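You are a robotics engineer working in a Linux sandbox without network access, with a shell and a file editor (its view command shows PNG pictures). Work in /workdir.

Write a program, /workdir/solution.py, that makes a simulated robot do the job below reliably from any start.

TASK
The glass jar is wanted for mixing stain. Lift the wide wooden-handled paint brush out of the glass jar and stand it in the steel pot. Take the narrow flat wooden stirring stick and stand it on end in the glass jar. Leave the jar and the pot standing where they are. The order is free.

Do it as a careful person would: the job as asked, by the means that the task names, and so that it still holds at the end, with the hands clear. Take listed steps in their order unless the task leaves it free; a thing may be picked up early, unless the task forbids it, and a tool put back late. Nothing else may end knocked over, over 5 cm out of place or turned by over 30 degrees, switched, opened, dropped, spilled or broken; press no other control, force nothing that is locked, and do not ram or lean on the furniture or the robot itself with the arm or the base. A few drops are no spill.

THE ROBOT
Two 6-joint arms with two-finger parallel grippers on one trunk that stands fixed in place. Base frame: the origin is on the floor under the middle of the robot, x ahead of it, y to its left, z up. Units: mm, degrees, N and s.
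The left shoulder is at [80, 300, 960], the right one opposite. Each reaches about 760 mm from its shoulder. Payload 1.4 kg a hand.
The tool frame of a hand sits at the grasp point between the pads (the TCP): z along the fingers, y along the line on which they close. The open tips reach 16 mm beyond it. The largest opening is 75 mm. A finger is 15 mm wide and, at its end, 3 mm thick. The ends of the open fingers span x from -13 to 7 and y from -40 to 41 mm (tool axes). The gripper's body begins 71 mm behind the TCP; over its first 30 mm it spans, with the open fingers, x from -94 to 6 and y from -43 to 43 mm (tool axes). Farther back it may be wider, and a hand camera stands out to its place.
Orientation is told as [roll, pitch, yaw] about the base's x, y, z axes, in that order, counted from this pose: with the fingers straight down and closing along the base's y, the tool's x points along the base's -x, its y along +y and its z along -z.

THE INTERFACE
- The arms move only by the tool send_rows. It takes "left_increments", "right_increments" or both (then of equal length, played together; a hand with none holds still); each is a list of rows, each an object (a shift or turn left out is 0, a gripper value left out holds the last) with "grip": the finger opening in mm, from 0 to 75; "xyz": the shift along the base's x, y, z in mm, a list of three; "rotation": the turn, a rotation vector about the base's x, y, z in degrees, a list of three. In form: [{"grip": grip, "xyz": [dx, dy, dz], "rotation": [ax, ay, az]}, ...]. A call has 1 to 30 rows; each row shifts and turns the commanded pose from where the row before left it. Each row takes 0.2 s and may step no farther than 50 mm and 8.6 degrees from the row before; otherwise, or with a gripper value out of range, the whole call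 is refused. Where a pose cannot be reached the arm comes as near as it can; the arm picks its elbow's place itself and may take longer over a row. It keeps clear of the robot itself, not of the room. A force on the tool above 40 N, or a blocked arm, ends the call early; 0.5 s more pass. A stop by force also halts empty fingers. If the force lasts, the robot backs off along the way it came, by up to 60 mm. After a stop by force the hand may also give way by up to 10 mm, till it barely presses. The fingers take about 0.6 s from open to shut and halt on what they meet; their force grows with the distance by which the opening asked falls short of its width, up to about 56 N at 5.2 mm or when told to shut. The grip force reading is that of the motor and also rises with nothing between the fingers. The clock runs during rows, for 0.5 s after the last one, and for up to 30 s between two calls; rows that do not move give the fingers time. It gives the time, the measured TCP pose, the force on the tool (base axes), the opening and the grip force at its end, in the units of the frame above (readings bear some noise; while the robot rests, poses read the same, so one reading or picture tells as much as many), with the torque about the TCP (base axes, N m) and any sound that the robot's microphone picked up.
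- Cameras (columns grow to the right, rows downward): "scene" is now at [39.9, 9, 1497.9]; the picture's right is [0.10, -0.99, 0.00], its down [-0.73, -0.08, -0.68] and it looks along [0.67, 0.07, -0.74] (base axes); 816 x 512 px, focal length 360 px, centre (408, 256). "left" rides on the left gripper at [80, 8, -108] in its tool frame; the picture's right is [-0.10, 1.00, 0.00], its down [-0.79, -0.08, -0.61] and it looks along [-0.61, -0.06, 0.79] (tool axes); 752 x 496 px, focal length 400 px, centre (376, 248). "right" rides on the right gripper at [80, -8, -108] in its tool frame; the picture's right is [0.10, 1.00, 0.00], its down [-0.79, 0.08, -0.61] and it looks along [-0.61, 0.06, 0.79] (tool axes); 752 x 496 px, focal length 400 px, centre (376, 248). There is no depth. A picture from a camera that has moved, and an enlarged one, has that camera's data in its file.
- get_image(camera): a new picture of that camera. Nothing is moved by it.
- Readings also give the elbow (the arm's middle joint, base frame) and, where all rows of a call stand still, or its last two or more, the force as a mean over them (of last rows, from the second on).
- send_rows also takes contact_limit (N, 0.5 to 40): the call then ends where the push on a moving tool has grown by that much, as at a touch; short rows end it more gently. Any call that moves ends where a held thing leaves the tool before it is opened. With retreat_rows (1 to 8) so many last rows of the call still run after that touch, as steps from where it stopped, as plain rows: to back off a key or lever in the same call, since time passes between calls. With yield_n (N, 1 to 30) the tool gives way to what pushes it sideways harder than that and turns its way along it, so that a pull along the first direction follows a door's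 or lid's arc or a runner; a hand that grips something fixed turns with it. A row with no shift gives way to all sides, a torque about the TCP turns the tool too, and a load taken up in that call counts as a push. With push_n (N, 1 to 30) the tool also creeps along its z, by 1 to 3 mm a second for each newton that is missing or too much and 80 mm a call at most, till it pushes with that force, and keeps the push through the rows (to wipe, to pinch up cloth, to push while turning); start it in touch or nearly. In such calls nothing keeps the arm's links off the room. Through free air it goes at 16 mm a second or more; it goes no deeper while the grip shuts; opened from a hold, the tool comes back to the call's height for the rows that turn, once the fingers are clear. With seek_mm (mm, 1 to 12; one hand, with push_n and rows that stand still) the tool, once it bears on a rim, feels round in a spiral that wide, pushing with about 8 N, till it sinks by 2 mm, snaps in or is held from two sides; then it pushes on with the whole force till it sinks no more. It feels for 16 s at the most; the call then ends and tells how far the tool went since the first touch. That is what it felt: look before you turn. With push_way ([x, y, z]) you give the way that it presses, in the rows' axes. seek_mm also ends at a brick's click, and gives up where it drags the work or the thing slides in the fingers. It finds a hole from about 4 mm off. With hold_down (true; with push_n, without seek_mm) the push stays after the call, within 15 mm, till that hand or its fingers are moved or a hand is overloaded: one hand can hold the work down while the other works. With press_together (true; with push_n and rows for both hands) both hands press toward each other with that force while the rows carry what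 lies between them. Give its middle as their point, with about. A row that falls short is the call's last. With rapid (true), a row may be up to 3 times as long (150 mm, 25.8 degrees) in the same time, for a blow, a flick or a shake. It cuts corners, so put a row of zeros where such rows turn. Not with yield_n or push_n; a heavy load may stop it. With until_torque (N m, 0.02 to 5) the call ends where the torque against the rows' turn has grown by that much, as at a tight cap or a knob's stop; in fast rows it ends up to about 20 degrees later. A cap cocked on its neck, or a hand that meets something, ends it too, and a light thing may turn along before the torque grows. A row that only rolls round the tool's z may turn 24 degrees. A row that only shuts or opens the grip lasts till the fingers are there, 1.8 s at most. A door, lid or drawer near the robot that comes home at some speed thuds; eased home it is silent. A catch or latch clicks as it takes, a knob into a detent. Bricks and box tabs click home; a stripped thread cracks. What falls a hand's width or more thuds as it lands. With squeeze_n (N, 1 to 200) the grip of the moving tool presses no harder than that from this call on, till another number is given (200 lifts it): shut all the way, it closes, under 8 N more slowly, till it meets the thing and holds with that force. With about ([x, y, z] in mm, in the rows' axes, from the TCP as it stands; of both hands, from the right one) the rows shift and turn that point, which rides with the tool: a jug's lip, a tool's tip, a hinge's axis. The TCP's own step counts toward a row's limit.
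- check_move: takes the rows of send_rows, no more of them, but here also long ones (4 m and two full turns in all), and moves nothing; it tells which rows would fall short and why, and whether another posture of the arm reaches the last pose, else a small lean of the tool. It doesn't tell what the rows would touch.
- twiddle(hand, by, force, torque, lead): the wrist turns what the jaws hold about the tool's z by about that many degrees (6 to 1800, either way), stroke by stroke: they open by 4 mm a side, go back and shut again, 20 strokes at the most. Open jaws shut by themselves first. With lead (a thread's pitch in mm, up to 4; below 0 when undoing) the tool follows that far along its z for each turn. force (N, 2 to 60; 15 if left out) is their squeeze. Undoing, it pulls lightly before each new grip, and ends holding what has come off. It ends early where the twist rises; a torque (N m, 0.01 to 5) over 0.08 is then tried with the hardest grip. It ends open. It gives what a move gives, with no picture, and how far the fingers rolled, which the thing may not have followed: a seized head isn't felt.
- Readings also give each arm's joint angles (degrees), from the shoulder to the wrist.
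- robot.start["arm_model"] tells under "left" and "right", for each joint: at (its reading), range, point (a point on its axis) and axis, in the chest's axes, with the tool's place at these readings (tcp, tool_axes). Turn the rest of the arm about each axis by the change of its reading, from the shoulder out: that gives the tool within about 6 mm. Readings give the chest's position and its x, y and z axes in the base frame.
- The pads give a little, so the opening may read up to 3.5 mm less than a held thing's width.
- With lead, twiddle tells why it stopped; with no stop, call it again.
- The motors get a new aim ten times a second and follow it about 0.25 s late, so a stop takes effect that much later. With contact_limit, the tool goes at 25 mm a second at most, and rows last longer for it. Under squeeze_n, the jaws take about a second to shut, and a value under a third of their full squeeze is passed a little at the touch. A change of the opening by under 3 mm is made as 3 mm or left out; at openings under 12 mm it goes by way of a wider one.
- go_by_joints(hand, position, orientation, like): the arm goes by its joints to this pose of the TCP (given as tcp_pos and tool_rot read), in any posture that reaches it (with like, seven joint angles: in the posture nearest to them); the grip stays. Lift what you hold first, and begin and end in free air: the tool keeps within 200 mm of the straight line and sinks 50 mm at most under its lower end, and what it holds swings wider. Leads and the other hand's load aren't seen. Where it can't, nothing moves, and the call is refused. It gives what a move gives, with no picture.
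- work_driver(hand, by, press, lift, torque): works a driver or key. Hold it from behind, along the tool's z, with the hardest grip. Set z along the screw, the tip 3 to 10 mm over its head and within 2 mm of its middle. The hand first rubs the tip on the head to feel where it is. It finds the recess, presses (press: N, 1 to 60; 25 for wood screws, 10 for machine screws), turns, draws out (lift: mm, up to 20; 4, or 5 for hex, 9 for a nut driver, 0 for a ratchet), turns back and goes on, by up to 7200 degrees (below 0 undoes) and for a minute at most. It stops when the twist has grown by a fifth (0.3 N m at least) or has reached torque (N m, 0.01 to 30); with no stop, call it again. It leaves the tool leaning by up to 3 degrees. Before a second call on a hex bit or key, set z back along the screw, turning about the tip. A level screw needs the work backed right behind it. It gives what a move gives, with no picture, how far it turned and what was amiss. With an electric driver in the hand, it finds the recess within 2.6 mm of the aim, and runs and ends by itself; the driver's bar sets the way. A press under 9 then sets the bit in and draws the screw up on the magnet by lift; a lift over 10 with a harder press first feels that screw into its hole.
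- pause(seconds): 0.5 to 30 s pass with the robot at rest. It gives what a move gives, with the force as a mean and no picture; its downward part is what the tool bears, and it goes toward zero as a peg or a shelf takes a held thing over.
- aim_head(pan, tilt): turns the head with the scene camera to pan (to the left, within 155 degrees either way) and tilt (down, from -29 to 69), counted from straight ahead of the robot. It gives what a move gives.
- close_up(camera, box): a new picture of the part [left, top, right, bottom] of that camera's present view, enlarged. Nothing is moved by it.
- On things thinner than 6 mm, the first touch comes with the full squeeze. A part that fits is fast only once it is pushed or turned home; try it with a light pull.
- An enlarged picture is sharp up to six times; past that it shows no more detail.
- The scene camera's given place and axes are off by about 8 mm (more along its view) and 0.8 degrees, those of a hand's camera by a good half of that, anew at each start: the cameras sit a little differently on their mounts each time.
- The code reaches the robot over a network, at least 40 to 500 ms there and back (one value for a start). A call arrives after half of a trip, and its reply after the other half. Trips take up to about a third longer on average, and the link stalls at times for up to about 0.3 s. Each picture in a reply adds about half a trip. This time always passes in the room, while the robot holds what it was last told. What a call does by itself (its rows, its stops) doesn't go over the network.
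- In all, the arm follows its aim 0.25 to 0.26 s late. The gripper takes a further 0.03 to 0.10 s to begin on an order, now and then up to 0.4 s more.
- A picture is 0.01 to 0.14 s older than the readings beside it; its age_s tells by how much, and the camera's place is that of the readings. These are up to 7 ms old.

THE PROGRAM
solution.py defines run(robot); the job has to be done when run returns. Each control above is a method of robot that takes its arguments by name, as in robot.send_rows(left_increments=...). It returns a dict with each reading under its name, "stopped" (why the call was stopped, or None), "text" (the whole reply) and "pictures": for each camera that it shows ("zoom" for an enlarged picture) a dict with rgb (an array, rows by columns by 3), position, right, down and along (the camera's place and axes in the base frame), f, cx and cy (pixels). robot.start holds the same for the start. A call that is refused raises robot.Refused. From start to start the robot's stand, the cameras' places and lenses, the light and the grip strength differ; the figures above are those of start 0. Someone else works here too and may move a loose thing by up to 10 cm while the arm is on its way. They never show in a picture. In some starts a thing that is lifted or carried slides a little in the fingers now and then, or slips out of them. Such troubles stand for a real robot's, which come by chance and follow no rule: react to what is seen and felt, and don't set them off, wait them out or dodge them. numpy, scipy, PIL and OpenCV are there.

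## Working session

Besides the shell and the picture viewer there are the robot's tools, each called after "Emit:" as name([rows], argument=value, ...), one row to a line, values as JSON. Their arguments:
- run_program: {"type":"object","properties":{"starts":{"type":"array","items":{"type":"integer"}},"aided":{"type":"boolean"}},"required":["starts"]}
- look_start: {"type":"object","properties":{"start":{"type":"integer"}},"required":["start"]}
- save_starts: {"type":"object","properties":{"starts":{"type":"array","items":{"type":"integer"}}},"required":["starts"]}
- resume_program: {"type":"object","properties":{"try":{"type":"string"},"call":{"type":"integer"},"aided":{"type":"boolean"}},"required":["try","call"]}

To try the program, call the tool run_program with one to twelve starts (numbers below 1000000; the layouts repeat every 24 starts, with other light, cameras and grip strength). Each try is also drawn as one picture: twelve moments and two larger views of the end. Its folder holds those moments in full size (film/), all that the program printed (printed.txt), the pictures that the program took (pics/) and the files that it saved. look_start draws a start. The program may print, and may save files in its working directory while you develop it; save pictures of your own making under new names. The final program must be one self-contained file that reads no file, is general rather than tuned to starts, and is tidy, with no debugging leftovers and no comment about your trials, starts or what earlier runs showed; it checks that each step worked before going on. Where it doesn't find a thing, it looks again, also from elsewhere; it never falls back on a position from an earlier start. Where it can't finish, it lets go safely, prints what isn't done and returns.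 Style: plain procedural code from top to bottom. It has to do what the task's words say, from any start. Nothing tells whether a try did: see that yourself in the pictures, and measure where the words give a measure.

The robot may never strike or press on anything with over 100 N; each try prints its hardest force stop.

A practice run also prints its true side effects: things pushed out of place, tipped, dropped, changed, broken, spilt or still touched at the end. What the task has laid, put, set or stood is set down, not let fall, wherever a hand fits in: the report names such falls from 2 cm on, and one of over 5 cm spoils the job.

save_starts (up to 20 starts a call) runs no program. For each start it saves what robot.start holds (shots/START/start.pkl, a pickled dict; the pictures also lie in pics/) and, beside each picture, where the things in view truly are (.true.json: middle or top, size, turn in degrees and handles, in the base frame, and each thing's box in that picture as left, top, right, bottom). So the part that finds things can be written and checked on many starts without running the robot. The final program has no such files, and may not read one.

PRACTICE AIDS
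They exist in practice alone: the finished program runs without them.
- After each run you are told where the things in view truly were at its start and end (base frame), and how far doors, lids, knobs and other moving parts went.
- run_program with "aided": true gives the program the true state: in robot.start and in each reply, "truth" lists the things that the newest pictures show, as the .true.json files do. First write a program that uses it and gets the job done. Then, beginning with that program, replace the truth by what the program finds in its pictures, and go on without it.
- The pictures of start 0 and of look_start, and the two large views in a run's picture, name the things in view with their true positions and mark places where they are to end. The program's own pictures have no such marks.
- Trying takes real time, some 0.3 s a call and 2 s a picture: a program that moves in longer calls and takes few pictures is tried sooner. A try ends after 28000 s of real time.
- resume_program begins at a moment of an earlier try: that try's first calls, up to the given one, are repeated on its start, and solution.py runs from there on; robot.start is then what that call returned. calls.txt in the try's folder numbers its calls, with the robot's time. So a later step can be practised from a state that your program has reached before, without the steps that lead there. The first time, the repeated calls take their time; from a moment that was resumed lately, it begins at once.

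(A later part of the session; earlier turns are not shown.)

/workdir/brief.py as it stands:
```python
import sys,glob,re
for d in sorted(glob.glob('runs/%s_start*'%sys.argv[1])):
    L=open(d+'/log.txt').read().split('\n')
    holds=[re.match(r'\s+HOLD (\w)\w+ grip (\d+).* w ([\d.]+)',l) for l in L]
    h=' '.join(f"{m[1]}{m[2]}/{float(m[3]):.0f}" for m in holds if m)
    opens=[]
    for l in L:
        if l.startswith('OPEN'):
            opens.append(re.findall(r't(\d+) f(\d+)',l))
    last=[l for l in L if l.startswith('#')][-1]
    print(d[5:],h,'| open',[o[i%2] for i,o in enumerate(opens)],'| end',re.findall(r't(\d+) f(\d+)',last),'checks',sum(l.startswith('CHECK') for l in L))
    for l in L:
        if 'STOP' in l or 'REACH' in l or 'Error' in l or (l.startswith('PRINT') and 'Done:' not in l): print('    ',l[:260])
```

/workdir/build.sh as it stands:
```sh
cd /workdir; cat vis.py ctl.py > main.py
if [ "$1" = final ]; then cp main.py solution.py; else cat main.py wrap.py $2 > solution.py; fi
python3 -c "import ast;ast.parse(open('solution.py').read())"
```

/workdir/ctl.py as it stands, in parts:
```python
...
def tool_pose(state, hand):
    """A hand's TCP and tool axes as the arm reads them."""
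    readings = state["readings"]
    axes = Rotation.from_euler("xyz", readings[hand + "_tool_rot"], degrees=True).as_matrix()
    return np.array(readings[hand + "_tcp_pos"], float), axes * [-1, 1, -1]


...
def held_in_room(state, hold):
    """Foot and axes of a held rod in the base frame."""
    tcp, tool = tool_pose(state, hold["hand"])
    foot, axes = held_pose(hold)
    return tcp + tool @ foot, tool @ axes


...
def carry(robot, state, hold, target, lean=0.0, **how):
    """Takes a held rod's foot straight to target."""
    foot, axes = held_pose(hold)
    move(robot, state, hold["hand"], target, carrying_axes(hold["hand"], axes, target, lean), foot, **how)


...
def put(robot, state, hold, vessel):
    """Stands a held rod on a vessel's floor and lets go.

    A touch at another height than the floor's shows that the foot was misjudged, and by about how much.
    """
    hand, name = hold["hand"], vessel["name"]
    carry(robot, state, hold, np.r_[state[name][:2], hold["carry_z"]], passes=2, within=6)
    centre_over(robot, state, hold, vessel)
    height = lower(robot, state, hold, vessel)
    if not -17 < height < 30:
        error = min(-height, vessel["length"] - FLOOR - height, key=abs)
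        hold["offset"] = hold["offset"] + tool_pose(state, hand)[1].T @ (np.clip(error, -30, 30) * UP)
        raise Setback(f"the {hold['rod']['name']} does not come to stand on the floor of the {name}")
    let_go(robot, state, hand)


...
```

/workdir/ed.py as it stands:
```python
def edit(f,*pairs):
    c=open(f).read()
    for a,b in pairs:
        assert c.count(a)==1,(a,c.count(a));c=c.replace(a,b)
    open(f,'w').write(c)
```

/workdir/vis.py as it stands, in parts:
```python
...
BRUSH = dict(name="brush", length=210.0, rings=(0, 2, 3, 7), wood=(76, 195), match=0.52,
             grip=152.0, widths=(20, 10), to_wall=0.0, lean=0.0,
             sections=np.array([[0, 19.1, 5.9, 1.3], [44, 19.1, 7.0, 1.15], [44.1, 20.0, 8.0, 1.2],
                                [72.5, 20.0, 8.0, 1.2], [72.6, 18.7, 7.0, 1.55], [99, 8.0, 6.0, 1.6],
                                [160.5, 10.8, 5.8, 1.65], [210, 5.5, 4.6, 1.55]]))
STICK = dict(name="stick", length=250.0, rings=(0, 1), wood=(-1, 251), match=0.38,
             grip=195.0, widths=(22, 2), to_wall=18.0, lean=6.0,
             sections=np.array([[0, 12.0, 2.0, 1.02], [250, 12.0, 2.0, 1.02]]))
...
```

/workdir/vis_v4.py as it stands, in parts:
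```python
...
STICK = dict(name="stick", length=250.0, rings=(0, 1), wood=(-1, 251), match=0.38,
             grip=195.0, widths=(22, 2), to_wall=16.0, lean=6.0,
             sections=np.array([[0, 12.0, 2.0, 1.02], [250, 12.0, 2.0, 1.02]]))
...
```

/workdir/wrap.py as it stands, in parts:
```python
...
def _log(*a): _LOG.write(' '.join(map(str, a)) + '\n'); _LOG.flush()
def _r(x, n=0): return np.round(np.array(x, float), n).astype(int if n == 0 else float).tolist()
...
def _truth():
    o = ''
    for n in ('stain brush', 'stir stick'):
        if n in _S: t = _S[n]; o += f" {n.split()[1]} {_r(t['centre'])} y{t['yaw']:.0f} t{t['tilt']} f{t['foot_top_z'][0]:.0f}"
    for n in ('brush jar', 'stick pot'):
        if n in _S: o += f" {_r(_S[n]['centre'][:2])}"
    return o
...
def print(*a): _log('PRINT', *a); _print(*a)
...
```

Emit:
run_program(starts=[2013,45,40005,17,50,46,51,104], aided=true)

```text
start 2013: the program ran to its end; ended at 164 s after 123 calls; force stops 0; side effects: none; picture: runs/028_start2013/film.png
truly, at the start (base frame, mm): stain brush middle [550.0, 80.0, 959.0], turned -90.0 degrees; stick pot middle [550.0, -80.0, 915.0], turned -90.0 degrees; stir stick middle [525.0, -80.0, 975.0], turned -90.0 degrees; brush jar middle [550.0, 80.0, 905.0], turned -90.0 degrees; toe kick block middle [685.0, 240.0, 869.0], turned -90.0 degrees; drawer liner panel middle [710.0, -340.0, 856.0], turned -90.0 degrees; staple gun middle [730.0, -200.0, 894.0], turned -82.0 degrees; staple gun lever middle [729.0, -200.0, 967.0], turned to -0.0 degrees (shut 0.0, open 19.0); wall cleat middle [675.0, 530.0, 869.0], turned -88.0 degrees; felted display panel middle [710.0, -40.0, 859.0], turned -92.0 degrees; shelf pin rail middle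 [810.0, 230.0, 859.0], turned -87.0 degrees
truly, at the end (base frame, mm): stain brush middle [568.0, -78.0, 958.0], turned -72.0 degrees; stick pot middle [550.0, -80.0, 915.0], turned -90.0 degrees; stir stick middle [517.0, 89.0, 977.0], turned -113.0 degrees; brush jar middle [545.0, 77.0, 905.0], turned -93.0 degrees; staple gun lever middle [729.0, -200.0, 967.0], turned to -0.0 degrees (shut 0.0, open 19.0); staple gun middle [730.0, -200.0, 894.0], turned -82.0 degrees; drawer liner panel middle [710.0, -340.0, 856.0], turned -90.0 degrees; toe kick block middle [685.0, 240.0, 869.0], turned -90.0 degrees; wall cleat middle [675.0, 530.0, 869.0], turned -88.0 degrees; felted display panel middle [710.0, -40.0, 859.0], turned -92.0 degrees
truly, parts that move: staple gun lever turns from 0 (shut) to 19 (open) degrees: -0 at the start, -0 to -0 on the way, -0 at the end; nail slides from 0 (shut) to 14 (open) mm: 0 at the start, 0 to 0 on the way, 0 at the end; spray adhesive button slides from 0 (shut) to 3 (open) mm: -0 at the start, -0 to -0 on the way, -0 at the end
Done: the brush stands in the pot and the stick in the jar.

start 45: the program ran to its end; ended at 152 s after 111 calls; force stops 0; side effects: none; picture: runs/028_start45/film.png
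truly, at the start (base frame, mm): stain brush middle [550.0, 80.0, 959.0], turned -90.0 degrees; stick pot middle [550.0, -80.0, 915.0], turned -90.0 degrees; stir stick middle [525.0, -80.0, 975.0], turned -90.0 degrees; brush jar middle [550.0, 80.0, 905.0], turned -90.0 degrees; toe kick block middle [685.0, 240.0, 869.0], turned -90.0 degrees; drawer liner panel middle [710.0, -340.0, 856.0], turned -90.0 degrees; staple gun middle [730.0, -200.0, 894.0], turned -82.0 degrees; staple gun lever middle [729.0, -200.0, 967.0], turned to -0.0 degrees (shut 0.0, open 19.0); wall cleat middle [675.0, 530.0, 869.0], turned -88.0 degrees; felted display panel middle [710.0, -40.0, 859.0], turned -92.0 degrees; shelf pin rail middle [810.0, 230.0, 859.0], turned -87.0 degrees
truly, at the end (base frame, mm): stain brush middle [556.0, -82.0, 959.0], turned -66.0 degrees; stick pot middle [551.0, -80.0, 915.0], turned -90.0 degrees; stir stick middle [521.0, 94.0, 978.0], turned -115.0 degrees; brush jar middle [549.0, 80.0, 905.0], turned -88.0 degrees; staple gun lever middle [729.0, -200.0, 967.0], turned to -0.0 degrees (shut 0.0, open 19.0); staple gun middle [730.0, -200.0, 894.0], turned -82.0 degrees; drawer liner panel middle [710.0, -340.0, 856.0], turned -90.0 degrees; toe kick block middle [685.0, 240.0, 869.0], turned -90.0 degrees; wall cleat middle [675.0, 530.0, 869.0], turned -88.0 degrees; felted display panel middle [710.0, -40.0, 859.0], turned -92.0 degrees
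truly, parts that move: staple gun lever turns from 0 (shut) to 19 (open) degrees: -0 at the start, -0 to -0 on the way, -0 at the end; nail slides from 0 (shut) to 14 (open) mm: 0 at the start, 0 to 0 on the way, 0 at the end; spray adhesive button slides from 0 (shut) to 3 (open) mm: -0 at the start, -0 to -0 on the way, -0 at the end
Done: the brush stands in the pot and the stick in the jar.

start 40005: the program ran to its end; ended at 184 s after 117 calls; force stops 0; side effects: none; picture: runs/028_start40005/film.png
truly, at the start (base frame, mm): stain brush middle [550.0, 80.0, 959.0], turned -90.0 degrees; stick pot middle [550.0, -80.0, 915.0], turned -90.0 degrees; stir stick middle [525.0, -80.0, 975.0], turned -90.0 degrees; brush jar middle [550.0, 80.0, 905.0], turned -90.0 degrees; toe kick block middle [685.0, 240.0, 869.0], turned -90.0 degrees; drawer liner panel middle [710.0, -340.0, 856.0], turned -90.0 degrees; staple gun middle [730.0, -200.0, 894.0], turned -82.0 degrees; staple gun lever middle [729.0, -200.0, 967.0], turned to -0.0 degrees (shut 0.0, open 19.0); wall cleat middle [675.0, 530.0, 869.0], turned -88.0 degrees; felted display panel middle [710.0, -40.0, 859.0], turned -92.0 degrees; shelf pin rail middle [810.0, 230.0, 859.0], turned -87.0 degrees
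truly, at the end (base frame, mm): stain brush middle [554.0, -82.0, 959.0], turned -66.0 degrees; stick pot middle [550.0, -80.0, 915.0], turned -90.0 degrees; stir stick middle [517.0, 96.0, 978.0], turned -111.0 degrees; brush jar middle [546.0, 83.0, 905.0], turned -81.0 degrees; staple gun lever middle [729.0, -200.0, 967.0], turned to -0.0 degrees (shut 0.0, open 19.0); drawer liner panel middle [710.0, -340.0, 856.0], turned -90.0 degrees; staple gun middle [730.0, -200.0, 894.0], turned -82.0 degrees; toe kick block middle [685.0, 240.0, 869.0], turned -90.0 degrees; nail middle [695.0, 190.0, 898.0], slid to 0.0 (shut 0.0, open 14.0); wall cleat middle [675.0, 530.0, 869.0], turned -88.0 degrees; felted display panel middle [710.0, -40.0, 859.0], turned -92.0 degrees
truly, parts that move: staple gun lever turns from 0 (shut) to 19 (open) degrees: -0 at the start, -0 to -0 on the way, -0 at the end; nail slides from 0 (shut) to 14 (open) mm: 0 at the start, 0 to 0 on the way, 0 at the end; spray adhesive button slides from 0 (shut) to 3 (open) mm: -0 at the start, -0 to -0 on the way, -0 at the end
Done: the brush stands in the pot and the stick in the jar.

start 17: the program ran to its end; ended at 185 s after 130 calls; force stops 0; side effects: none; picture: runs/028_start17/film.png
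truly, at the start (base frame, mm): stain brush middle [550.0, 80.0, 959.0], turned -90.0 degrees; stick pot middle [550.0, -80.0, 915.0], turned -90.0 degrees; stir stick middle [525.0, -80.0, 975.0], turned -90.0 degrees; brush jar middle [550.0, 80.0, 905.0], turned -90.0 degrees; toe kick block middle [685.0, 240.0, 869.0], turned -90.0 degrees; drawer liner panel middle [710.0, -340.0, 856.0], turned -90.0 degrees; staple gun middle [730.0, -200.0, 894.0], turned -82.0 degrees; staple gun lever middle [729.0, -200.0, 967.0], turned to -0.0 degrees (shut 0.0, open 19.0); wall cleat middle [675.0, 530.0, 869.0], turned -88.0 degrees; felted display panel middle [710.0, -40.0, 859.0], turned -92.0 degrees; shelf pin rail middle [810.0, 230.0, 859.0], turned -87.0 degrees; screw gun plug middle [780.0, -535.0, 853.0], turned 110.0 degrees
truly, at the end (base frame, mm): stain brush middle [566.0, -74.0, 957.0], turned -68.0 degrees; stick pot middle [550.0, -80.0, 915.0], turned -90.0 degrees; stir stick middle [521.0, 93.0, 977.0], turned -112.0 degrees; brush jar middle [549.0, 81.0, 905.0], turned -89.0 degrees; toe kick block middle [685.0, 240.0, 869.0], turned -90.0 degrees; nail middle [695.0, 190.0, 898.0], slid to 0.0 (shut 0.0, open 14.0); staple gun lever middle [729.0, -200.0, 967.0], turned to -0.0 degrees (shut 0.0, open 19.0); staple gun middle [730.0, -200.0, 894.0], turned -82.0 degrees; drawer liner panel middle [710.0, -340.0, 856.0], turned -90.0 degrees; wall cleat middle [675.0, 530.0, 869.0], turned -88.0 degrees
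truly, parts that move: staple gun lever turns from 0 (shut) to 19 (open) degrees: -0 at the start, -0 to -0 on the way, -0 at the end; nail slides from 0 (shut) to 14 (open) mm: 0 at the start, 0 to 0 on the way, 0 at the end
Done: the brush stands in the pot and the stick in the jar.

start 50: the program ran to its end; ended at 187 s after 125 calls; force stops 0; side effects: none; picture: runs/028_start50/film.png
truly, at the start (base frame, mm): stain brush middle [600.0, 130.0, 959.0], turned -90.0 degrees; stick pot middle [600.0, -30.0, 915.0], turned -90.0 degrees; stir stick middle [575.0, -30.0, 975.0], turned -90.0 degrees; brush jar middle [600.0, 130.0, 905.0], turned -90.0 degrees; toe kick block middle [735.0, 290.0, 869.0], turned -90.0 degrees; drawer liner panel middle [760.0, -290.0, 856.0], turned -90.0 degrees; staple gun middle [780.0, -150.0, 894.0], turned -82.0 degrees; staple gun lever middle [779.0, -150.0, 967.0], turned to -0.0 degrees (shut 0.0, open 19.0); wall cleat middle [725.0, 580.0, 869.0], turned -88.0 degrees
truly, at the end (base frame, mm): stain brush middle [599.0, -27.0, 959.0], turned -83.0 degrees; stick pot middle [600.0, -30.0, 915.0], turned -90.0 degrees; stir stick middle [570.0, 138.0, 978.0], turned -106.0 degrees; brush jar middle [600.0, 130.0, 905.0], turned -90.0 degrees; nail middle [745.0, 240.0, 898.0], slid to 0.0 (shut 0.0, open 14.0); toe kick block middle [735.0, 290.0, 869.0], turned -90.0 degrees
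truly, parts that move: staple gun lever turns from 0 (shut) to 19 (open) degrees: -0 at the start, -0 to -0 on the way, -0 at the end; nail slides from 0 (shut) to 14 (open) mm: 0 at the start, 0 to 0 on the way, 0 at the end
Done: the brush stands in the pot and the stick in the jar.

start 46: the program ran to its end; ended at 179 s after 131 calls; force stops 0; side effects: none; picture: runs/028_start46/film.png
truly, at the start (base frame, mm): stain brush middle [600.0, 130.0, 959.0], turned -90.0 degrees; stick pot middle [600.0, -30.0, 915.0], turned -90.0 degrees; stir stick middle [575.0, -30.0, 975.0], turned -90.0 degrees; brush jar middle [600.0, 130.0, 905.0], turned -90.0 degrees; toe kick block middle [735.0, 290.0, 869.0], turned -90.0 degrees; drawer liner panel middle [760.0, -290.0, 856.0], turned -90.0 degrees; staple gun middle [780.0, -150.0, 894.0], turned -82.0 degrees; staple gun lever middle [779.0, -150.0, 967.0], turned to -0.0 degrees (shut 0.0, open 19.0); wall cleat middle [725.0, 580.0, 869.0], turned -88.0 degrees
truly, at the end (base frame, mm): stain brush middle [600.0, -30.0, 959.0], turned -73.0 degrees; stick pot middle [600.0, -30.0, 915.0], turned -90.0 degrees; stir stick middle [571.0, 140.0, 978.0], turned -108.0 degrees; brush jar middle [599.0, 131.0, 905.0], turned -89.0 degrees; nail middle [745.0, 240.0, 898.0], slid to 0.0 (shut 0.0, open 14.0); toe kick block middle [735.0, 290.0, 869.0], turned -90.0 degrees; drawer liner panel middle [760.0, -290.0, 856.0], turned -90.0 degrees; staple gun lever middle [779.0, -150.0, 967.0], turned to -0.0 degrees (shut 0.0, open 19.0); staple gun middle [780.0, -150.0, 894.0], turned -82.0 degrees
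truly, parts that move: staple gun lever turns from 0 (shut) to 19 (open) degrees: -0 at the start, -0 to -0 on the way, -0 at the end; nail slides from 0 (shut) to 14 (open) mm: 0 at the start, 0 to 0 on the way, 0 at the end
Done: the brush stands in the pot and the stick in the jar.

start 51: the program ran to its end; ended at 178 s after 125 calls; force stops 0; side effects: none; picture: runs/028_start51/film.png
truly, at the start (base frame, mm): stain brush middle [600.0, 80.0, 959.0], turned -90.0 degrees; stick pot middle [600.0, -80.0, 915.0], turned -90.0 degrees; stir stick middle [575.0, -80.0, 975.0], turned -90.0 degrees; brush jar middle [600.0, 80.0, 905.0], turned -90.0 degrees; toe kick block middle [735.0, 240.0, 869.0], turned -90.0 degrees; drawer liner panel middle [760.0, -340.0, 856.0], turned -90.0 degrees; staple gun middle [780.0, -200.0, 894.0], turned -82.0 degrees; wall cleat middle [725.0, 530.0, 869.0], turned -88.0 degrees; staple gun lever middle [779.0, -200.0, 967.0], turned to -0.0 degrees (shut 0.0, open 19.0); felted display panel middle [760.0, -40.0, 859.0], turned -92.0 degrees
truly, at the end (base frame, mm): stain brush middle [600.0, -78.0, 959.0], turned -73.0 degrees; stick pot middle [600.0, -80.0, 915.0], turned -90.0 degrees; stir stick middle [570.0, 91.0, 979.0], turned -112.0 degrees; brush jar middle [597.0, 80.0, 905.0], turned -92.0 degrees; toe kick block middle [735.0, 240.0, 869.0], turned -90.0 degrees; staple gun lever middle [779.0, -200.0, 967.0], turned to -0.0 degrees (shut 0.0, open 19.0); staple gun middle [780.0, -200.0, 894.0], turned -82.0 degrees; drawer liner panel middle [760.0, -340.0, 856.0], turned -90.0 degrees; wall cleat middle [725.0, 530.0, 869.0], turned -88.0 degrees
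truly, parts that move: staple gun lever turns from 0 (shut) to 19 (open) degrees: -0 at the start, -0 to -0 on the way, -0 at the end; nail slides from 0 (shut) to 14 (open) mm: 0 at the start, 0 to 0 on the way, 0 at the end
Done: the brush stands in the pot and the stick in the jar.

start 104: the program ran to its end; ended at 151 s after 114 calls; force stops 0; side effects: none; picture: runs/028_start104/film.png
truly, at the start (base frame, mm): stain brush middle [650.0, 80.0, 959.0], turned -90.0 degrees; stick pot middle [650.0, -80.0, 915.0], turned -90.0 degrees; stir stick middle [625.0, -80.0, 975.0], turned -90.0 degrees; brush jar middle [650.0, 80.0, 905.0], turned -90.0 degrees; toe kick block middle [785.0, 240.0, 869.0], turned -90.0 degrees; drawer liner panel middle [810.0, -340.0, 856.0], turned -90.0 degrees; staple gun middle [830.0, -200.0, 894.0], turned -82.0 degrees; wall cleat middle [775.0, 530.0, 869.0], turned -88.0 degrees
truly, at the end (base frame, mm): stain brush middle [668.0, -78.0, 958.0], turned -87.0 degrees; stick pot middle [650.0, -80.0, 915.0], turned -90.0 degrees; stir stick middle [674.0, 61.0, 967.0], turned -126.0 degrees; brush jar middle [649.0, 79.0, 905.0], turned -91.0 degrees
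truly, parts that move: staple gun lever turns from 0 (shut) to 19 (open) degrees: -0 at the start, -0 to -0 on the way, -0 at the end; nail slides from 0 (shut) to 14 (open) mm: 0 at the start, 0 to 0 on the way, 0 at the end
Done: the brush stands in the pot and the stick in the jar.
```

```bash
cd /workdir && python3 brief.py 028 && python3 - <<'E'
import glob,re
for d in sorted(glob.glob('runs/028_start*')):
    L=open(d+'/log.txt').read().split('\n')
    n=0
    for l in L:
        if 'centre_over>fit_near' in l: n+=1
        if l.startswith('HOVER'):
            k=l.split()[1]
            t=re.search(k+r' \[.*?f\d+',l.split('|')[1])[0]
            print(d[9:],n,re.sub(r'est |-base','',l.split('|')[0]),t,re.findall(r'\[\d+, -?\d+\]',l)[k=='brush']);n=0
        if l.startswith('LOWERED'):
            k=l.split()[1]
            print('      ',l.split('|')[0],re.search(k+r' \[.*?f\d+',l.split('|')[1])[0],re.findall(r'\[\d+, -?\d+\]',l)[k=='brush'])
E
```

```text
028_start104 s194/22 s197/21 s194/21 b153/21 b154/21 b155/21 s197/21 | open [('1', '854'), ('6', '855')] | end [('12', '853'), ('27', '854')] checks 2
028_start17 s195/22 s196/22 s194/22 b149/22 b149/22 b149/22 b149/22 b149/22 s195/22 s196/22 | open [('0', '854'), ('9', '854')] | end [('13', '853'), ('11', '854')] checks 2
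028_start2013 s193/22 s195/22 s194/22 b155/21 b155/21 b155/21 b155/21 b154/21 s195/22 s196/22 | open [('4', '854'), ('5', '854')] | end [('9', '853'), ('10', '854')] checks 2
028_start40005 s193/22 s193/22 s193/22 b150/21 b150/21 b150/21 b150/21 s194/22 s194/22 | open [('1', '854'), ('8', '854')] | end [('0', '854'), ('10', '854')] checks 2
028_start45 s193/22 s194/22 s192/22 b154/21 b154/21 b154/21 b154/21 s192/22 s191/22 | open [('0', '854'), ('8', '854')] | end [('0', '854'), ('10', '854')] checks 2
028_start46 s197/22 s199/22 s200/22 b152/20 b154/20 b153/20 b153/20 b152/20 s202/22 s202/22 s202/22 | open [('0', '854'), ('6', '854')] | end [('0', '854'), ('8', '854')] checks 2
028_start50 s195/22 s195/22 s195/22 b150/21 b151/21 b151/21 b151/21 b150/21 s196/22 s196/22 | open [('1', '854'), ('9', '854')] | end [('0', '854'), ('10', '854')] checks 2
028_start51 s195/22 s196/22 s195/22 b151/21 b167/18 b169/18 b164/18 b167/18 b167/18 s197/22 s198/22 | open [('1', '854'), ('4', '854')] | end [('0', '854'), ('6', '854')] checks 2
start104 1 HOVER brush foot [0, 0, 161] mid [6, -1, 266]  brush [650, -78, 1122] y-86 t3 f1017 [650, -80]
       LOWERED brush -6  brush [645, -78, 959] y-86 t1 f854 [650, -80]
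start104 1 HOVER stick foot [2, 3, 160] mid [2, 4, 285]  stick [646, 86, 1141] y-109 t1 f1016 [650, 80]
       LOWERED stick -5  stick [615, 91, 979] y-109 t6 f855 [646, 80]
start17 3 HOVER brush foot [-4, 0, 158] mid [-3, 1, 263]  brush [543, -80, 1117] y-65 t0 f1012 [550, -80]
       LOWERED brush -6  brush [546, -83, 959] y-65 t0 f854 [550, -80]
start17 2 HOVER stick foot [-1, -2, 160] mid [0, -1, 285]  stick [547, 78, 1135] y-112 t2 f1010 [550, 80]
       LOWERED stick -4  stick [519, 94, 978] y-112 t9 f854 [548, 82]
start2013 3 HOVER brush foot [1, 2, 166] mid [0, 2, 271]  brush [561, -79, 1116] y-68 t1 f1011 [550, -80]
       LOWERED brush 6  brush [559, -82, 959] y-68 t4 f854 [550, -80]
start2013 2 HOVER stick foot [2, -1, 159] mid [2, -1, 284]  stick [546, 77, 1143] y-114 t0 f1018 [549, 79]
       LOWERED stick -7  stick [512, 91, 979] y-113 t5 f854 [542, 78]
start40005 2 HOVER brush foot [-2, 2, 154] mid [-2, 2, 259]  brush [557, -80, 1104] y-65 t1 f998 [550, -80]
       LOWERED brush 4  brush [558, -81, 959] y-66 t1 f854 [550, -80]
start40005 2 HOVER stick foot [-1, -3, 163] mid [1, -2, 288]  stick [546, 80, 1138] y-116 t1 f1013 [546, 83]
       LOWERED stick -2  stick [518, 94, 979] y-116 t8 f854 [545, 83]
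start45 2 HOVER brush foot [-2, 1, 157] mid [-3, 2, 262]  brush [556, -81, 1103] y-66 t0 f997 [550, -80]
       LOWERED brush 7  brush [558, -82, 959] y-66 t0 f854 [551, -80]
start45 2 HOVER stick foot [-2, -3, 167] mid [-3, -2, 292]  stick [548, 77, 1136] y-113 t3 f1011 [549, 80]
       LOWERED stick 4  stick [523, 92, 978] y-112 t8 f854 [549, 80]
start46 3 HOVER brush foot [0, 1, 166] mid [0, 2, 271]  brush [599, -28, 1123] y-73 t1 f1018 [600, -30]
       LOWERED brush -3  brush [599, -30, 959] y-73 t0 f854 [600, -30]
start46 3 HOVER stick foot [-2, 0, 157] mid [1, 0, 282]  stick [599, 130, 1137] y-107 t1 f1011 [600, 130]
       LOWERED stick -3  stick [568, 141, 979] y-107 t6 f854 [597, 132]
start50 3 HOVER brush foot [-3, 2, 162] mid [-3, 1, 267]  brush [594, -28, 1118] y-85 t1 f1013 [600, -30]
       LOWERED brush -3  brush [596, -27, 959] y-85 t1 f854 [600, -30]
start50 2 HOVER stick foot [-1, 1, 157] mid [1, 0, 282]  stick [599, 130, 1132] y-107 t2 f1007 [600, 130]
       LOWERED stick -2  stick [569, 138, 978] y-106 t9 f854 [599, 130]
start51 3 HOVER brush foot [1, 0, 169] mid [1, 0, 274]  brush [601, -78, 1126] y-74 t1 f1021 [600, -80]
       LOWERED brush -1  brush [600, -76, 959] y-74 t1 f854 [600, -80]
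start51 2 HOVER stick foot [-2, -1, 156] mid [0, -2, 281]  stick [597, 78, 1139] y-111 t2 f1014 [600, 80]
       LOWERED stick -4  stick [567, 93, 979] y-111 t4 f854 [595, 81]
```

```bash
cd /workdir && grep -A42 "HOVER stick" runs/028_start104/log.txt | grep -v "fit[0-9]" | sed -e 's/advance>//; s/put>//; s/brush \[[^s]*stick/stick/' | cut -c1-170
```

```text
HOVER stick est foot-base [2, 3, 160] est mid-base [2, 4, 285] |  stick [646, 86, 1141] y-109 t1 f1016 [650, 80] [650, -80]
#86 116.9 lower>lower>carry l [663, 76, 1192] F[8, -2, 4] w21.4 | stick [646, 80, 1123] y-109 t1 f998 [650, 80] [650, -80] 
#87 118.3 lower>lower>carry l [664, 76, 1167] F[7, -3, 3] w21.4 | stick [645, 79, 1098] y-109 t1 f973 [650, 80] [650, -80] 
#88 119.6 lower>lower>carry l [661, 78, 1154] F[6, -2, 2] w21.4 | stick [644, 81, 1085] y-109 t1 f960 [650, 80] [650, -80] 
#89 121.0 lower>lower>carry l [650, 81, 1142] F[7, -2, 2] w21.4 | stick [635, 84, 1072] y-109 t2 f947 [650, 80] [650, -80] 
#90 122.3 lower>lower>carry l [636, 87, 1127] F[6, -2, 2] w21.4 | stick [624, 89, 1058] y-109 t5 f934 [650, 80] [650, -80] 
#91 123.7 lower>lower>carry l [624, 91, 1114] F[6, -2, 1] w21.4 | stick [615, 93, 1045] y-109 t7 f920 [650, 80] [650, -80] 
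#92 124.8 lower>lower>carry l [622, 91, 1110] F[2, 0, 2] w21.4 | stick [614, 93, 1041] y-109 t8 f917 [650, 80] [650, -80] 
#93 126.2 lower>lower>carry l [623, 92, 1104] F[-1, 1, 2] w21.4 | stick [614, 92, 1036] y-109 t8 f912 [650, 80] [650, -80] 
#94 127.6 lower>lower>carry l [624, 90, 1095] F[-1, 1, 1] w21.4 | stick [615, 92, 1027] y-109 t8 f903 [650, 80] [650, -80] 
#95 128.9 lower>lower>carry l [625, 89, 1083] F[0, 1, 1] w21.4 | stick [617, 91, 1015] y-109 t7 f891 [649, 80] [650, -80] 
#96 130.3 lower>lower>carry l [624, 90, 1066] F[2, -1, 3] w21.4 | stick [614, 92, 998] y-109 t6 f874 [647, 81] [650, -80] 
#97 131.2 lower>lower l [625, 91, 1062] F[0, -1, 2] w21.4 | stick [614, 92, 994] y-109 t6 f870 [647, 81] [650, -80] 
#98 132.2 lower>lower l [624, 91, 1060] F[1, 0, 3] w21.4 | stick [614, 92, 991] y-109 t6 f867 [646, 81] [650, -80] 
#99 133.2 lower>lower l [624, 91, 1055] F[0, 0, 4] w21.4 | stick [614, 92, 987] y-109 t6 f863 [646, 81] [650, -80] 
#100 134.1 lower>lower l [624, 91, 1051] F[0, 0, 2] w21.4 | stick [614, 91, 983] y-109 t6 f858 [646, 81] [650, -80] 
#101 135.3 lower>lower l [624, 90, 1047] F[0, -1, 3] w21.4 | stick [614, 91, 979] y-109 t6 f855 [646, 81] [650, -80] 
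#102 136.3 lower>lower l [625, 90, 1047] F[0, 0, 4] w21.4 | stick [615, 91, 979] y-109 t7 f855 [646, 80] [650, -80] 
#103 137.2 lower>lower l [624, 90, 1047] F[0, 0, 3] w21.4 | stick [615, 91, 979] y-109 t7 f855 [646, 80] [650, -80] 
#104 138.2 lower>lower l [624, 91, 1047] F[0, -1, 4] w21.4 | stick [616, 91, 979] y-109 t8 f855 [647, 80] [650, -80] 
#105 139.2 lower>lower l [625, 89, 1048] F[6, -2, -3] w21.4 | stick [615, 91, 979] y-109 t6 f855 [646, 80] [650, -80] 
LOWERED stick -5 |  stick [615, 91, 979] y-109 t6 f855 [646, 80] [650, -80]
OPEN left |  stick [615, 91, 979] y-109 t6 f855 [646, 80] [650, -80]
#106 140.1 let_go>let_go>set_grip l [625, 89, 1048] F[2, -1, -2] w22.2 | stick [615, 91, 979] y-109 t6 f855 [646, 80] [650, -80] 
#107 141.1 let_go>let_go>set_grip l [625, 90, 1048] F[1, -1, -2] w22.2 | stick [615, 91, 979] y-109 t6 f855 [646, 80] [650, -80] 
#108 142.0 let_go>let_go>set_grip l [624, 90, 1040] F[2, -1, -2] w25.4 | stick [674, 61, 967] y-126 t27 f854 [649, 79] [650, -80] 
#109 143.4 let_go>let_go>set_grip l [624, 90, 1038] F[3, -1, -2] w74.9 | stick [674, 61, 967] y-126 t27 f854 [649, 79] [650, -80] 
#110 145.2 rest l [559, 114, 1062] F[3, -1, -3] w74.9 | stick [674, 61, 967] y-126 t27 f854 [649, 79] [650, -80] 
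#111 146.5 rest l [508, 113, 1082] F[3, -2, 0] w74.9 | stick [674, 61, 967] y-126 t27 f854 [649, 79] [650, -80] 
#112 148.9 rest l [397, 299, 1085] F[2, -1, 1] w74.9 | stick [674, 61, 967] y-126 t27 f854 [649, 79] [650, -80] 
PRINT Done: the brush stands in the pot and the stick in the jar.
```

```bash
cd /workdir; cat hook_rel.py hook_stick.py; cat rel.py
```

```text
_X = {'extra': 0, 'n': 0}
_lower = lower
def lower(robot, state, hold, vessel):
    h = _lower(robot, state, hold, vessel)
    if hold['rod'] is STICK:
        _X['extra'] = (0, 10, 18)[_X['n'] % 3]; _X['n'] += 1
        if _X['extra']: send(robot, state, hold['hand'], [{"xyz": [0, 0, _X['extra'] / 2]}] * 2)
    return h
_let_go2 = let_go
def let_go(robot, state, hand):
    z = tool_pose(state, hand)[0]; a = dict(_S['stir stick'])
    _let_go2(robot, state, hand)
    if _X['n']: _log('TRIAL', _X['extra'], hand, 'foot', a['foot_top_z'][0], 'tilt', a['tilt'], 'dz', _r(tool_pose(state, hand)[0] - z)[2], 'end', _S['stir stick']['tilt'], _r(_S['brush jar']['centre'][:2]))
_next_job = next_job
def next_job(state):
    job = _next_job(state)
    if job is None and _X['n'] < 12:
        job = state['jobs'][0]; job['again'] = True
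    return job
_advance = advance
def advance(robot, state, job):
    if job.pop('again', False): fetch(robot, state, job, locate(robot, state, job))
    else: _advance(robot, state, job)

ATTEMPTS = 12
_DROPS = {'brush': 0, 'stick': 3}; _R = np.random.default_rng(int(time.time()))
_lift_clear = lift_clear
def lift_clear(robot, state, hold, over):
    n = hold['rod']['name']
    if _DROPS[n] > 0 and held_in_room(state, hold)[0][2] < 880 and by_width(hold['seen'][1]):
        _DROPS[n] -= 1
        look_at_hold(robot, state, hold)
        h = _R.uniform(70, 95)
        carry(robot, state, hold, np.r_[over[:2] + _R.normal(size=2) * 4, BENCH_Z + h], LIFT_LEAN * h / 160, step=14)
        set_grip(robot, state, hold['hand'], 40)
        note(state, robot.pause(seconds=1))
        _log('DROPPED', n, _truth())
        set_grip(robot, state, hold['hand'], 75)
        raise Setback('forced drop')
    _lift_clear(robot, state, hold, over)
import glob,re,sys,numpy as np
R=[]
for d in sorted(sum((glob.glob('runs/%s_start*'%p) for p in sys.argv[1:]),[])):
    L=[l for l in open(d+'/log.txt').read().split('\n') if l.startswith(('#','OPEN'))]
    k=[i for i,l in enumerate(L) if l.startswith('OPEN left')]
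    if not k: continue
    k=k[-1]
    def P(l):
        m=re.search(r'stick (\[[^]]*\]) y(-?\d+) t(\d+) f(\d+) (\[[^]]*\])',l)
        return np.array(eval(m[1]))[:2]-eval(m[5]),int(m[3]),int(m[4]),np.array(eval(m[5]))
    z=lambda l:np.array(eval(re.search(r' l (\[[^]]*\])',l)[1]))
    o,t,f,j=P(L[k]);e=P(L[k+4])
    if f>858: continue
    R.append((round(np.linalg.norm(o)-18*np.sin(np.radians(t))),t,round(np.linalg.norm(o)-125*np.sin(np.radians(t))),(z(L[k+4])-z(L[k-1])).tolist(),P(L[k-2])[1],e[1],e[0].tolist(),d[5:]))
print('rim offset, tilt, foot offset, hand shift on opening, tilt before back-off, end tilt, end middle')
for r in sorted(R): print(*r)
```

```bash
cd /workdir && python3 - <<'E'
from ed import edit
edit('vis.py',('to_wall=18.0','to_wall=16.0'))
edit('ctl.py',
('''    A touch at another height than the floor's shows that the foot was misjudged, and by about how much.
    """
    hand, name = hold["hand"], vessel["name"]
    carry(robot, state, hold, np.r_[state[name][:2], hold["carry_z"]], passes=2, within=6)
''','''    A touch at another height than the floor's shows that the foot was misjudged, and by about how much.
    The rod then goes back up the way it came.
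    """
    hand, name = hold["hand"], vessel["name"]
    carry(robot, state, hold, np.r_[state[name][:2], hold["carry_z"]], passes=2, within=6)
'''),
('''    if not -17 < height < 30:
''','''    if not -17 < height < 30:
        carry(robot, state, hold, np.r_[state[name][:2], hold["carry_z"]], step=14, passes=2, within=6)
'''))
E
cat > hook_miss.py <<'E'

# misplaces the brush over the pot a few times, unknown to the program
_R = np.random.default_rng(int(time.time())); _MISS = [1]
_centre_over2 = centre_over
def centre_over(robot, state, hold, vessel):
    _centre_over2(robot, state, hold, vessel)
    if hold['rod'] is BRUSH and _MISS[0] > 0:
        _MISS[0] -= 1
        a = _R.uniform(0, 6.28); d = _R.uniform(15, 27) * np.array([np.cos(a), np.sin(a), 0])
        hold['offset'] = hold['offset'] - d @ tool_pose(state, hold['hand'])[1]
        f = held_in_room(state, hold)[0]
        carry(robot, state, hold, np.r_[state[vessel['name']][:2], f[2]], step=12, passes=2, within=2.5)
        _log('MISS', _r(d), _truth())
E
sh build.sh dev hook_miss.py
```

```text
(no output)
```

Emit:
run_program(starts=[0,4,8,12,6,10], aided=true)

```text
start 0: the program ran to its end; ended at 192 s after 151 calls; force stops 0; side effects: none; picture: runs/029_start0/film.png
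truly, at the start (base frame, mm): stain brush middle [650.0, 80.0, 959.0], turned -90.0 degrees; stick pot middle [650.0, -80.0, 915.0], turned -90.0 degrees; stir stick middle [625.0, -80.0, 975.0], turned -90.0 degrees; brush jar middle [650.0, 80.0, 905.0], turned -90.0 degrees; toe kick block middle [785.0, 240.0, 869.0], turned -90.0 degrees; drawer liner panel middle [810.0, -340.0, 856.0], turned -90.0 degrees; staple gun middle [830.0, -200.0, 894.0], turned -82.0 degrees; wall cleat middle [775.0, 530.0, 869.0], turned -88.0 degrees; staple gun lever middle [829.0, -200.0, 967.0], turned to -0.0 degrees (shut 0.0, open 19.0)
truly, at the end (base frame, mm): stain brush middle [651.0, -80.0, 959.0], turned -86.0 degrees; stick pot middle [650.0, -80.0, 915.0], turned -90.0 degrees; stir stick middle [622.0, 90.0, 978.0], turned -109.0 degrees; brush jar middle [650.0, 80.0, 905.0], turned -90.0 degrees; toe kick block middle [785.0, 240.0, 869.0], turned -90.0 degrees
truly, parts that move: staple gun lever turns from 0 (shut) to 19 (open) degrees: -0 at the start, -0 to -0 on the way, -0 at the end; nail slides from 0 (shut) to 14 (open) mm: 0 at the start, 0 to 0 on the way, 0 at the end; screw slides from 0 (shut) to 16 (open) mm: 0 at the start, 0 to 0 on the way, 0 at the end
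Setback: the brush does not come to stand on the floor of the pot
Done: the brush stands in the pot and the stick in the jar.

start 4: the program ran to its end; ended at 191 s after 152 calls; force stops 0; side effects: none; picture: runs/029_start4/film.png
truly, at the start (base frame, mm): stain brush middle [650.0, 80.0, 959.0], turned -90.0 degrees; stick pot middle [650.0, -80.0, 915.0], turned -90.0 degrees; stir stick middle [625.0, -80.0, 975.0], turned -90.0 degrees; brush jar middle [650.0, 80.0, 905.0], turned -90.0 degrees; toe kick block middle [785.0, 240.0, 869.0], turned -90.0 degrees; drawer liner panel middle [810.0, -340.0, 856.0], turned -90.0 degrees; staple gun middle [830.0, -200.0, 894.0], turned -82.0 degrees; wall cleat middle [775.0, 530.0, 869.0], turned -88.0 degrees
truly, at the end (base frame, mm): stain brush middle [652.0, -80.0, 959.0], turned -83.0 degrees; stick pot middle [650.0, -80.0, 915.0], turned -90.0 degrees; stir stick middle [622.0, 88.0, 979.0], turned -109.0 degrees; brush jar middle [650.0, 80.0, 905.0], turned -90.0 degrees; toe kick block middle [785.0, 240.0, 869.0], turned -90.0 degrees
truly, parts that move: staple gun lever turns from 0 (shut) to 19 (open) degrees: -0 at the start, -0 to -0 on the way, -0 at the end; nail slides from 0 (shut) to 14 (open) mm: 0 at the start, 0 to 0 on the way, 0 at the end
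Setback: the brush does not come to stand on the floor of the pot
Done: the brush stands in the pot and the stick in the jar.

start 8: the program ran to its end; ended at 208 s after 152 calls; force stops 0; side effects: none; picture: runs/029_start8/film.png
truly, at the start (base frame, mm): stain brush middle [650.0, 80.0, 959.0], turned -90.0 degrees; stick pot middle [650.0, -80.0, 915.0], turned -90.0 degrees; stir stick middle [625.0, -80.0, 975.0], turned -90.0 degrees; brush jar middle [650.0, 80.0, 905.0], turned -90.0 degrees; toe kick block middle [785.0, 240.0, 869.0], turned -90.0 degrees; drawer liner panel middle [810.0, -340.0, 856.0], turned -90.0 degrees; staple gun middle [830.0, -200.0, 894.0], turned -82.0 degrees; wall cleat middle [775.0, 530.0, 869.0], turned -88.0 degrees
truly, at the end (base frame, mm): stain brush middle [649.0, -80.0, 959.0], turned -82.0 degrees; stick pot middle [650.0, -80.0, 915.0], turned -90.0 degrees; stir stick middle [620.0, 86.0, 978.0], turned -104.0 degrees; brush jar middle [649.0, 80.0, 905.0], turned -90.0 degrees; staple gun lever middle [829.0, -200.0, 967.0], turned to -0.0 degrees (shut 0.0, open 19.0)
truly, parts that move: staple gun lever turns from 0 (shut) to 19 (open) degrees: -0 at the start, -0 to -0 on the way, -0 at the end; nail slides from 0 (shut) to 14 (open) mm: 0 at the start, 0 to 0 on the way, 0 at the end
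Setback: the brush does not come to stand on the floor of the pot
Done: the brush stands in the pot and the stick in the jar.

start 12: the program ran to its end; ended at 242 s after 147 calls; force stops 0; side effects: none; picture: runs/029_start12/film.png
truly, at the start (base frame, mm): stain brush middle [650.0, 80.0, 959.0], turned -90.0 degrees; stick pot middle [650.0, -80.0, 915.0], turned -90.0 degrees; stir stick middle [625.0, -80.0, 975.0], turned -90.0 degrees; brush jar middle [650.0, 80.0, 905.0], turned -90.0 degrees; toe kick block middle [785.0, 240.0, 869.0], turned -90.0 degrees; drawer liner panel middle [810.0, -340.0, 856.0], turned -90.0 degrees; staple gun middle [830.0, -200.0, 894.0], turned -82.0 degrees; wall cleat middle [775.0, 530.0, 869.0], turned -88.0 degrees
truly, at the end (base frame, mm): stain brush middle [654.0, -81.0, 959.0], turned -79.0 degrees; stick pot middle [650.0, -80.0, 915.0], turned -90.0 degrees; stir stick middle [621.0, 88.0, 977.0], turned -106.0 degrees; brush jar middle [650.0, 80.0, 905.0], turned -90.0 degrees; staple gun lever middle [829.0, -200.0, 967.0], turned to -0.0 degrees (shut 0.0, open 19.0)
truly, parts that move: staple gun lever turns from 0 (shut) to 19 (open) degrees: -0 at the start, -0 to -0 on the way, -0 at the end; nail slides from 0 (shut) to 14 (open) mm: 0 at the start, 0 to 0 on the way, 0 at the end
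Setback: the brush does not come to stand on the floor of the pot
Done: the brush stands in the pot and the stick in the jar.

start 6: the program ran to its end; ended at 215 s after 151 calls; force stops 0; side effects: none; picture: runs/029_start6/film.png
truly, at the start (base frame, mm): stain brush middle [600.0, 130.0, 959.0], turned -90.0 degrees; stick pot middle [600.0, -30.0, 915.0], turned -90.0 degrees; stir stick middle [575.0, -30.0, 975.0], turned -90.0 degrees; brush jar middle [600.0, 130.0, 905.0], turned -90.0 degrees; toe kick block middle [735.0, 290.0, 869.0], turned -90.0 degrees; drawer liner panel middle [760.0, -290.0, 856.0], turned -90.0 degrees; staple gun middle [780.0, -150.0, 894.0], turned -82.0 degrees; staple gun lever middle [779.0, -150.0, 967.0], turned to -0.0 degrees (shut 0.0, open 19.0); wall cleat middle [725.0, 580.0, 869.0], turned -88.0 degrees
truly, at the end (base frame, mm): stain brush middle [600.0, -32.0, 959.0], turned -74.0 degrees; stick pot middle [600.0, -30.0, 915.0], turned -90.0 degrees; stir stick middle [570.0, 137.0, 978.0], turned -105.0 degrees; brush jar middle [600.0, 130.0, 905.0], turned -91.0 degrees; nail middle [745.0, 240.0, 898.0], slid to 0.0 (shut 0.0, open 14.0); toe kick block middle [735.0, 290.0, 869.0], turned -90.0 degrees; staple gun lever middle [779.0, -150.0, 967.0], turned to -0.0 degrees (shut 0.0, open 19.0); drawer liner panel middle [760.0, -290.0, 856.0], turned -90.0 degrees; staple gun middle [780.0, -150.0, 894.0], turned -82.0 degrees
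truly, parts that move: staple gun lever turns from 0 (shut) to 19 (open) degrees: -0 at the start, -0 to -0 on the way, -0 at the end; nail slides from 0 (shut) to 14 (open) mm: 0 at the start, 0 to 0 on the way, 0 at the end
Setback: the brush does not come to stand on the floor of the pot
Done: the brush stands in the pot and the stick in the jar.

start 10: the program ran to its end; ended at 190 s after 147 calls; force stops 0; side effects: none; picture: runs/029_start10/film.png
truly, at the start (base frame, mm): stain brush middle [600.0, 130.0, 959.0], turned -90.0 degrees; stick pot middle [600.0, -30.0, 915.0], turned -90.0 degrees; stir stick middle [575.0, -30.0, 975.0], turned -90.0 degrees; brush jar middle [600.0, 130.0, 905.0], turned -90.0 degrees; toe kick block middle [735.0, 290.0, 869.0], turned -90.0 degrees; drawer liner panel middle [760.0, -290.0, 856.0], turned -90.0 degrees; staple gun middle [780.0, -150.0, 894.0], turned -82.0 degrees; staple gun lever middle [779.0, -150.0, 967.0], turned to -0.0 degrees (shut 0.0, open 19.0); wall cleat middle [725.0, 580.0, 869.0], turned -88.0 degrees
truly, at the end (base frame, mm): stain brush middle [599.0, -30.0, 959.0], turned -74.0 degrees; stick pot middle [600.0, -30.0, 915.0], turned -90.0 degrees; stir stick middle [570.0, 138.0, 978.0], turned -106.0 degrees; brush jar middle [600.0, 130.0, 905.0], turned -91.0 degrees; nail middle [745.0, 240.0, 898.0], slid to 0.0 (shut 0.0, open 14.0); toe kick block middle [735.0, 290.0, 869.0], turned -90.0 degrees; drawer liner panel middle [760.0, -290.0, 856.0], turned -90.0 degrees; staple gun lever middle [779.0, -150.0, 967.0], turned to -0.0 degrees (shut 0.0, open 19.0); staple gun middle [780.0, -150.0, 894.0], turned -82.0 degrees
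truly, parts that move: staple gun lever turns from 0 (shut) to 19 (open) degrees: -0 at the start, -0 to -0 on the way, -0 at the end; nail slides from 0 (shut) to 14 (open) mm: 0 at the start, 0 to 0 on the way, 0 at the end
Setback: the brush does not come to stand on the floor of the pot
Done: the brush stands in the pot and the stick in the jar.
```

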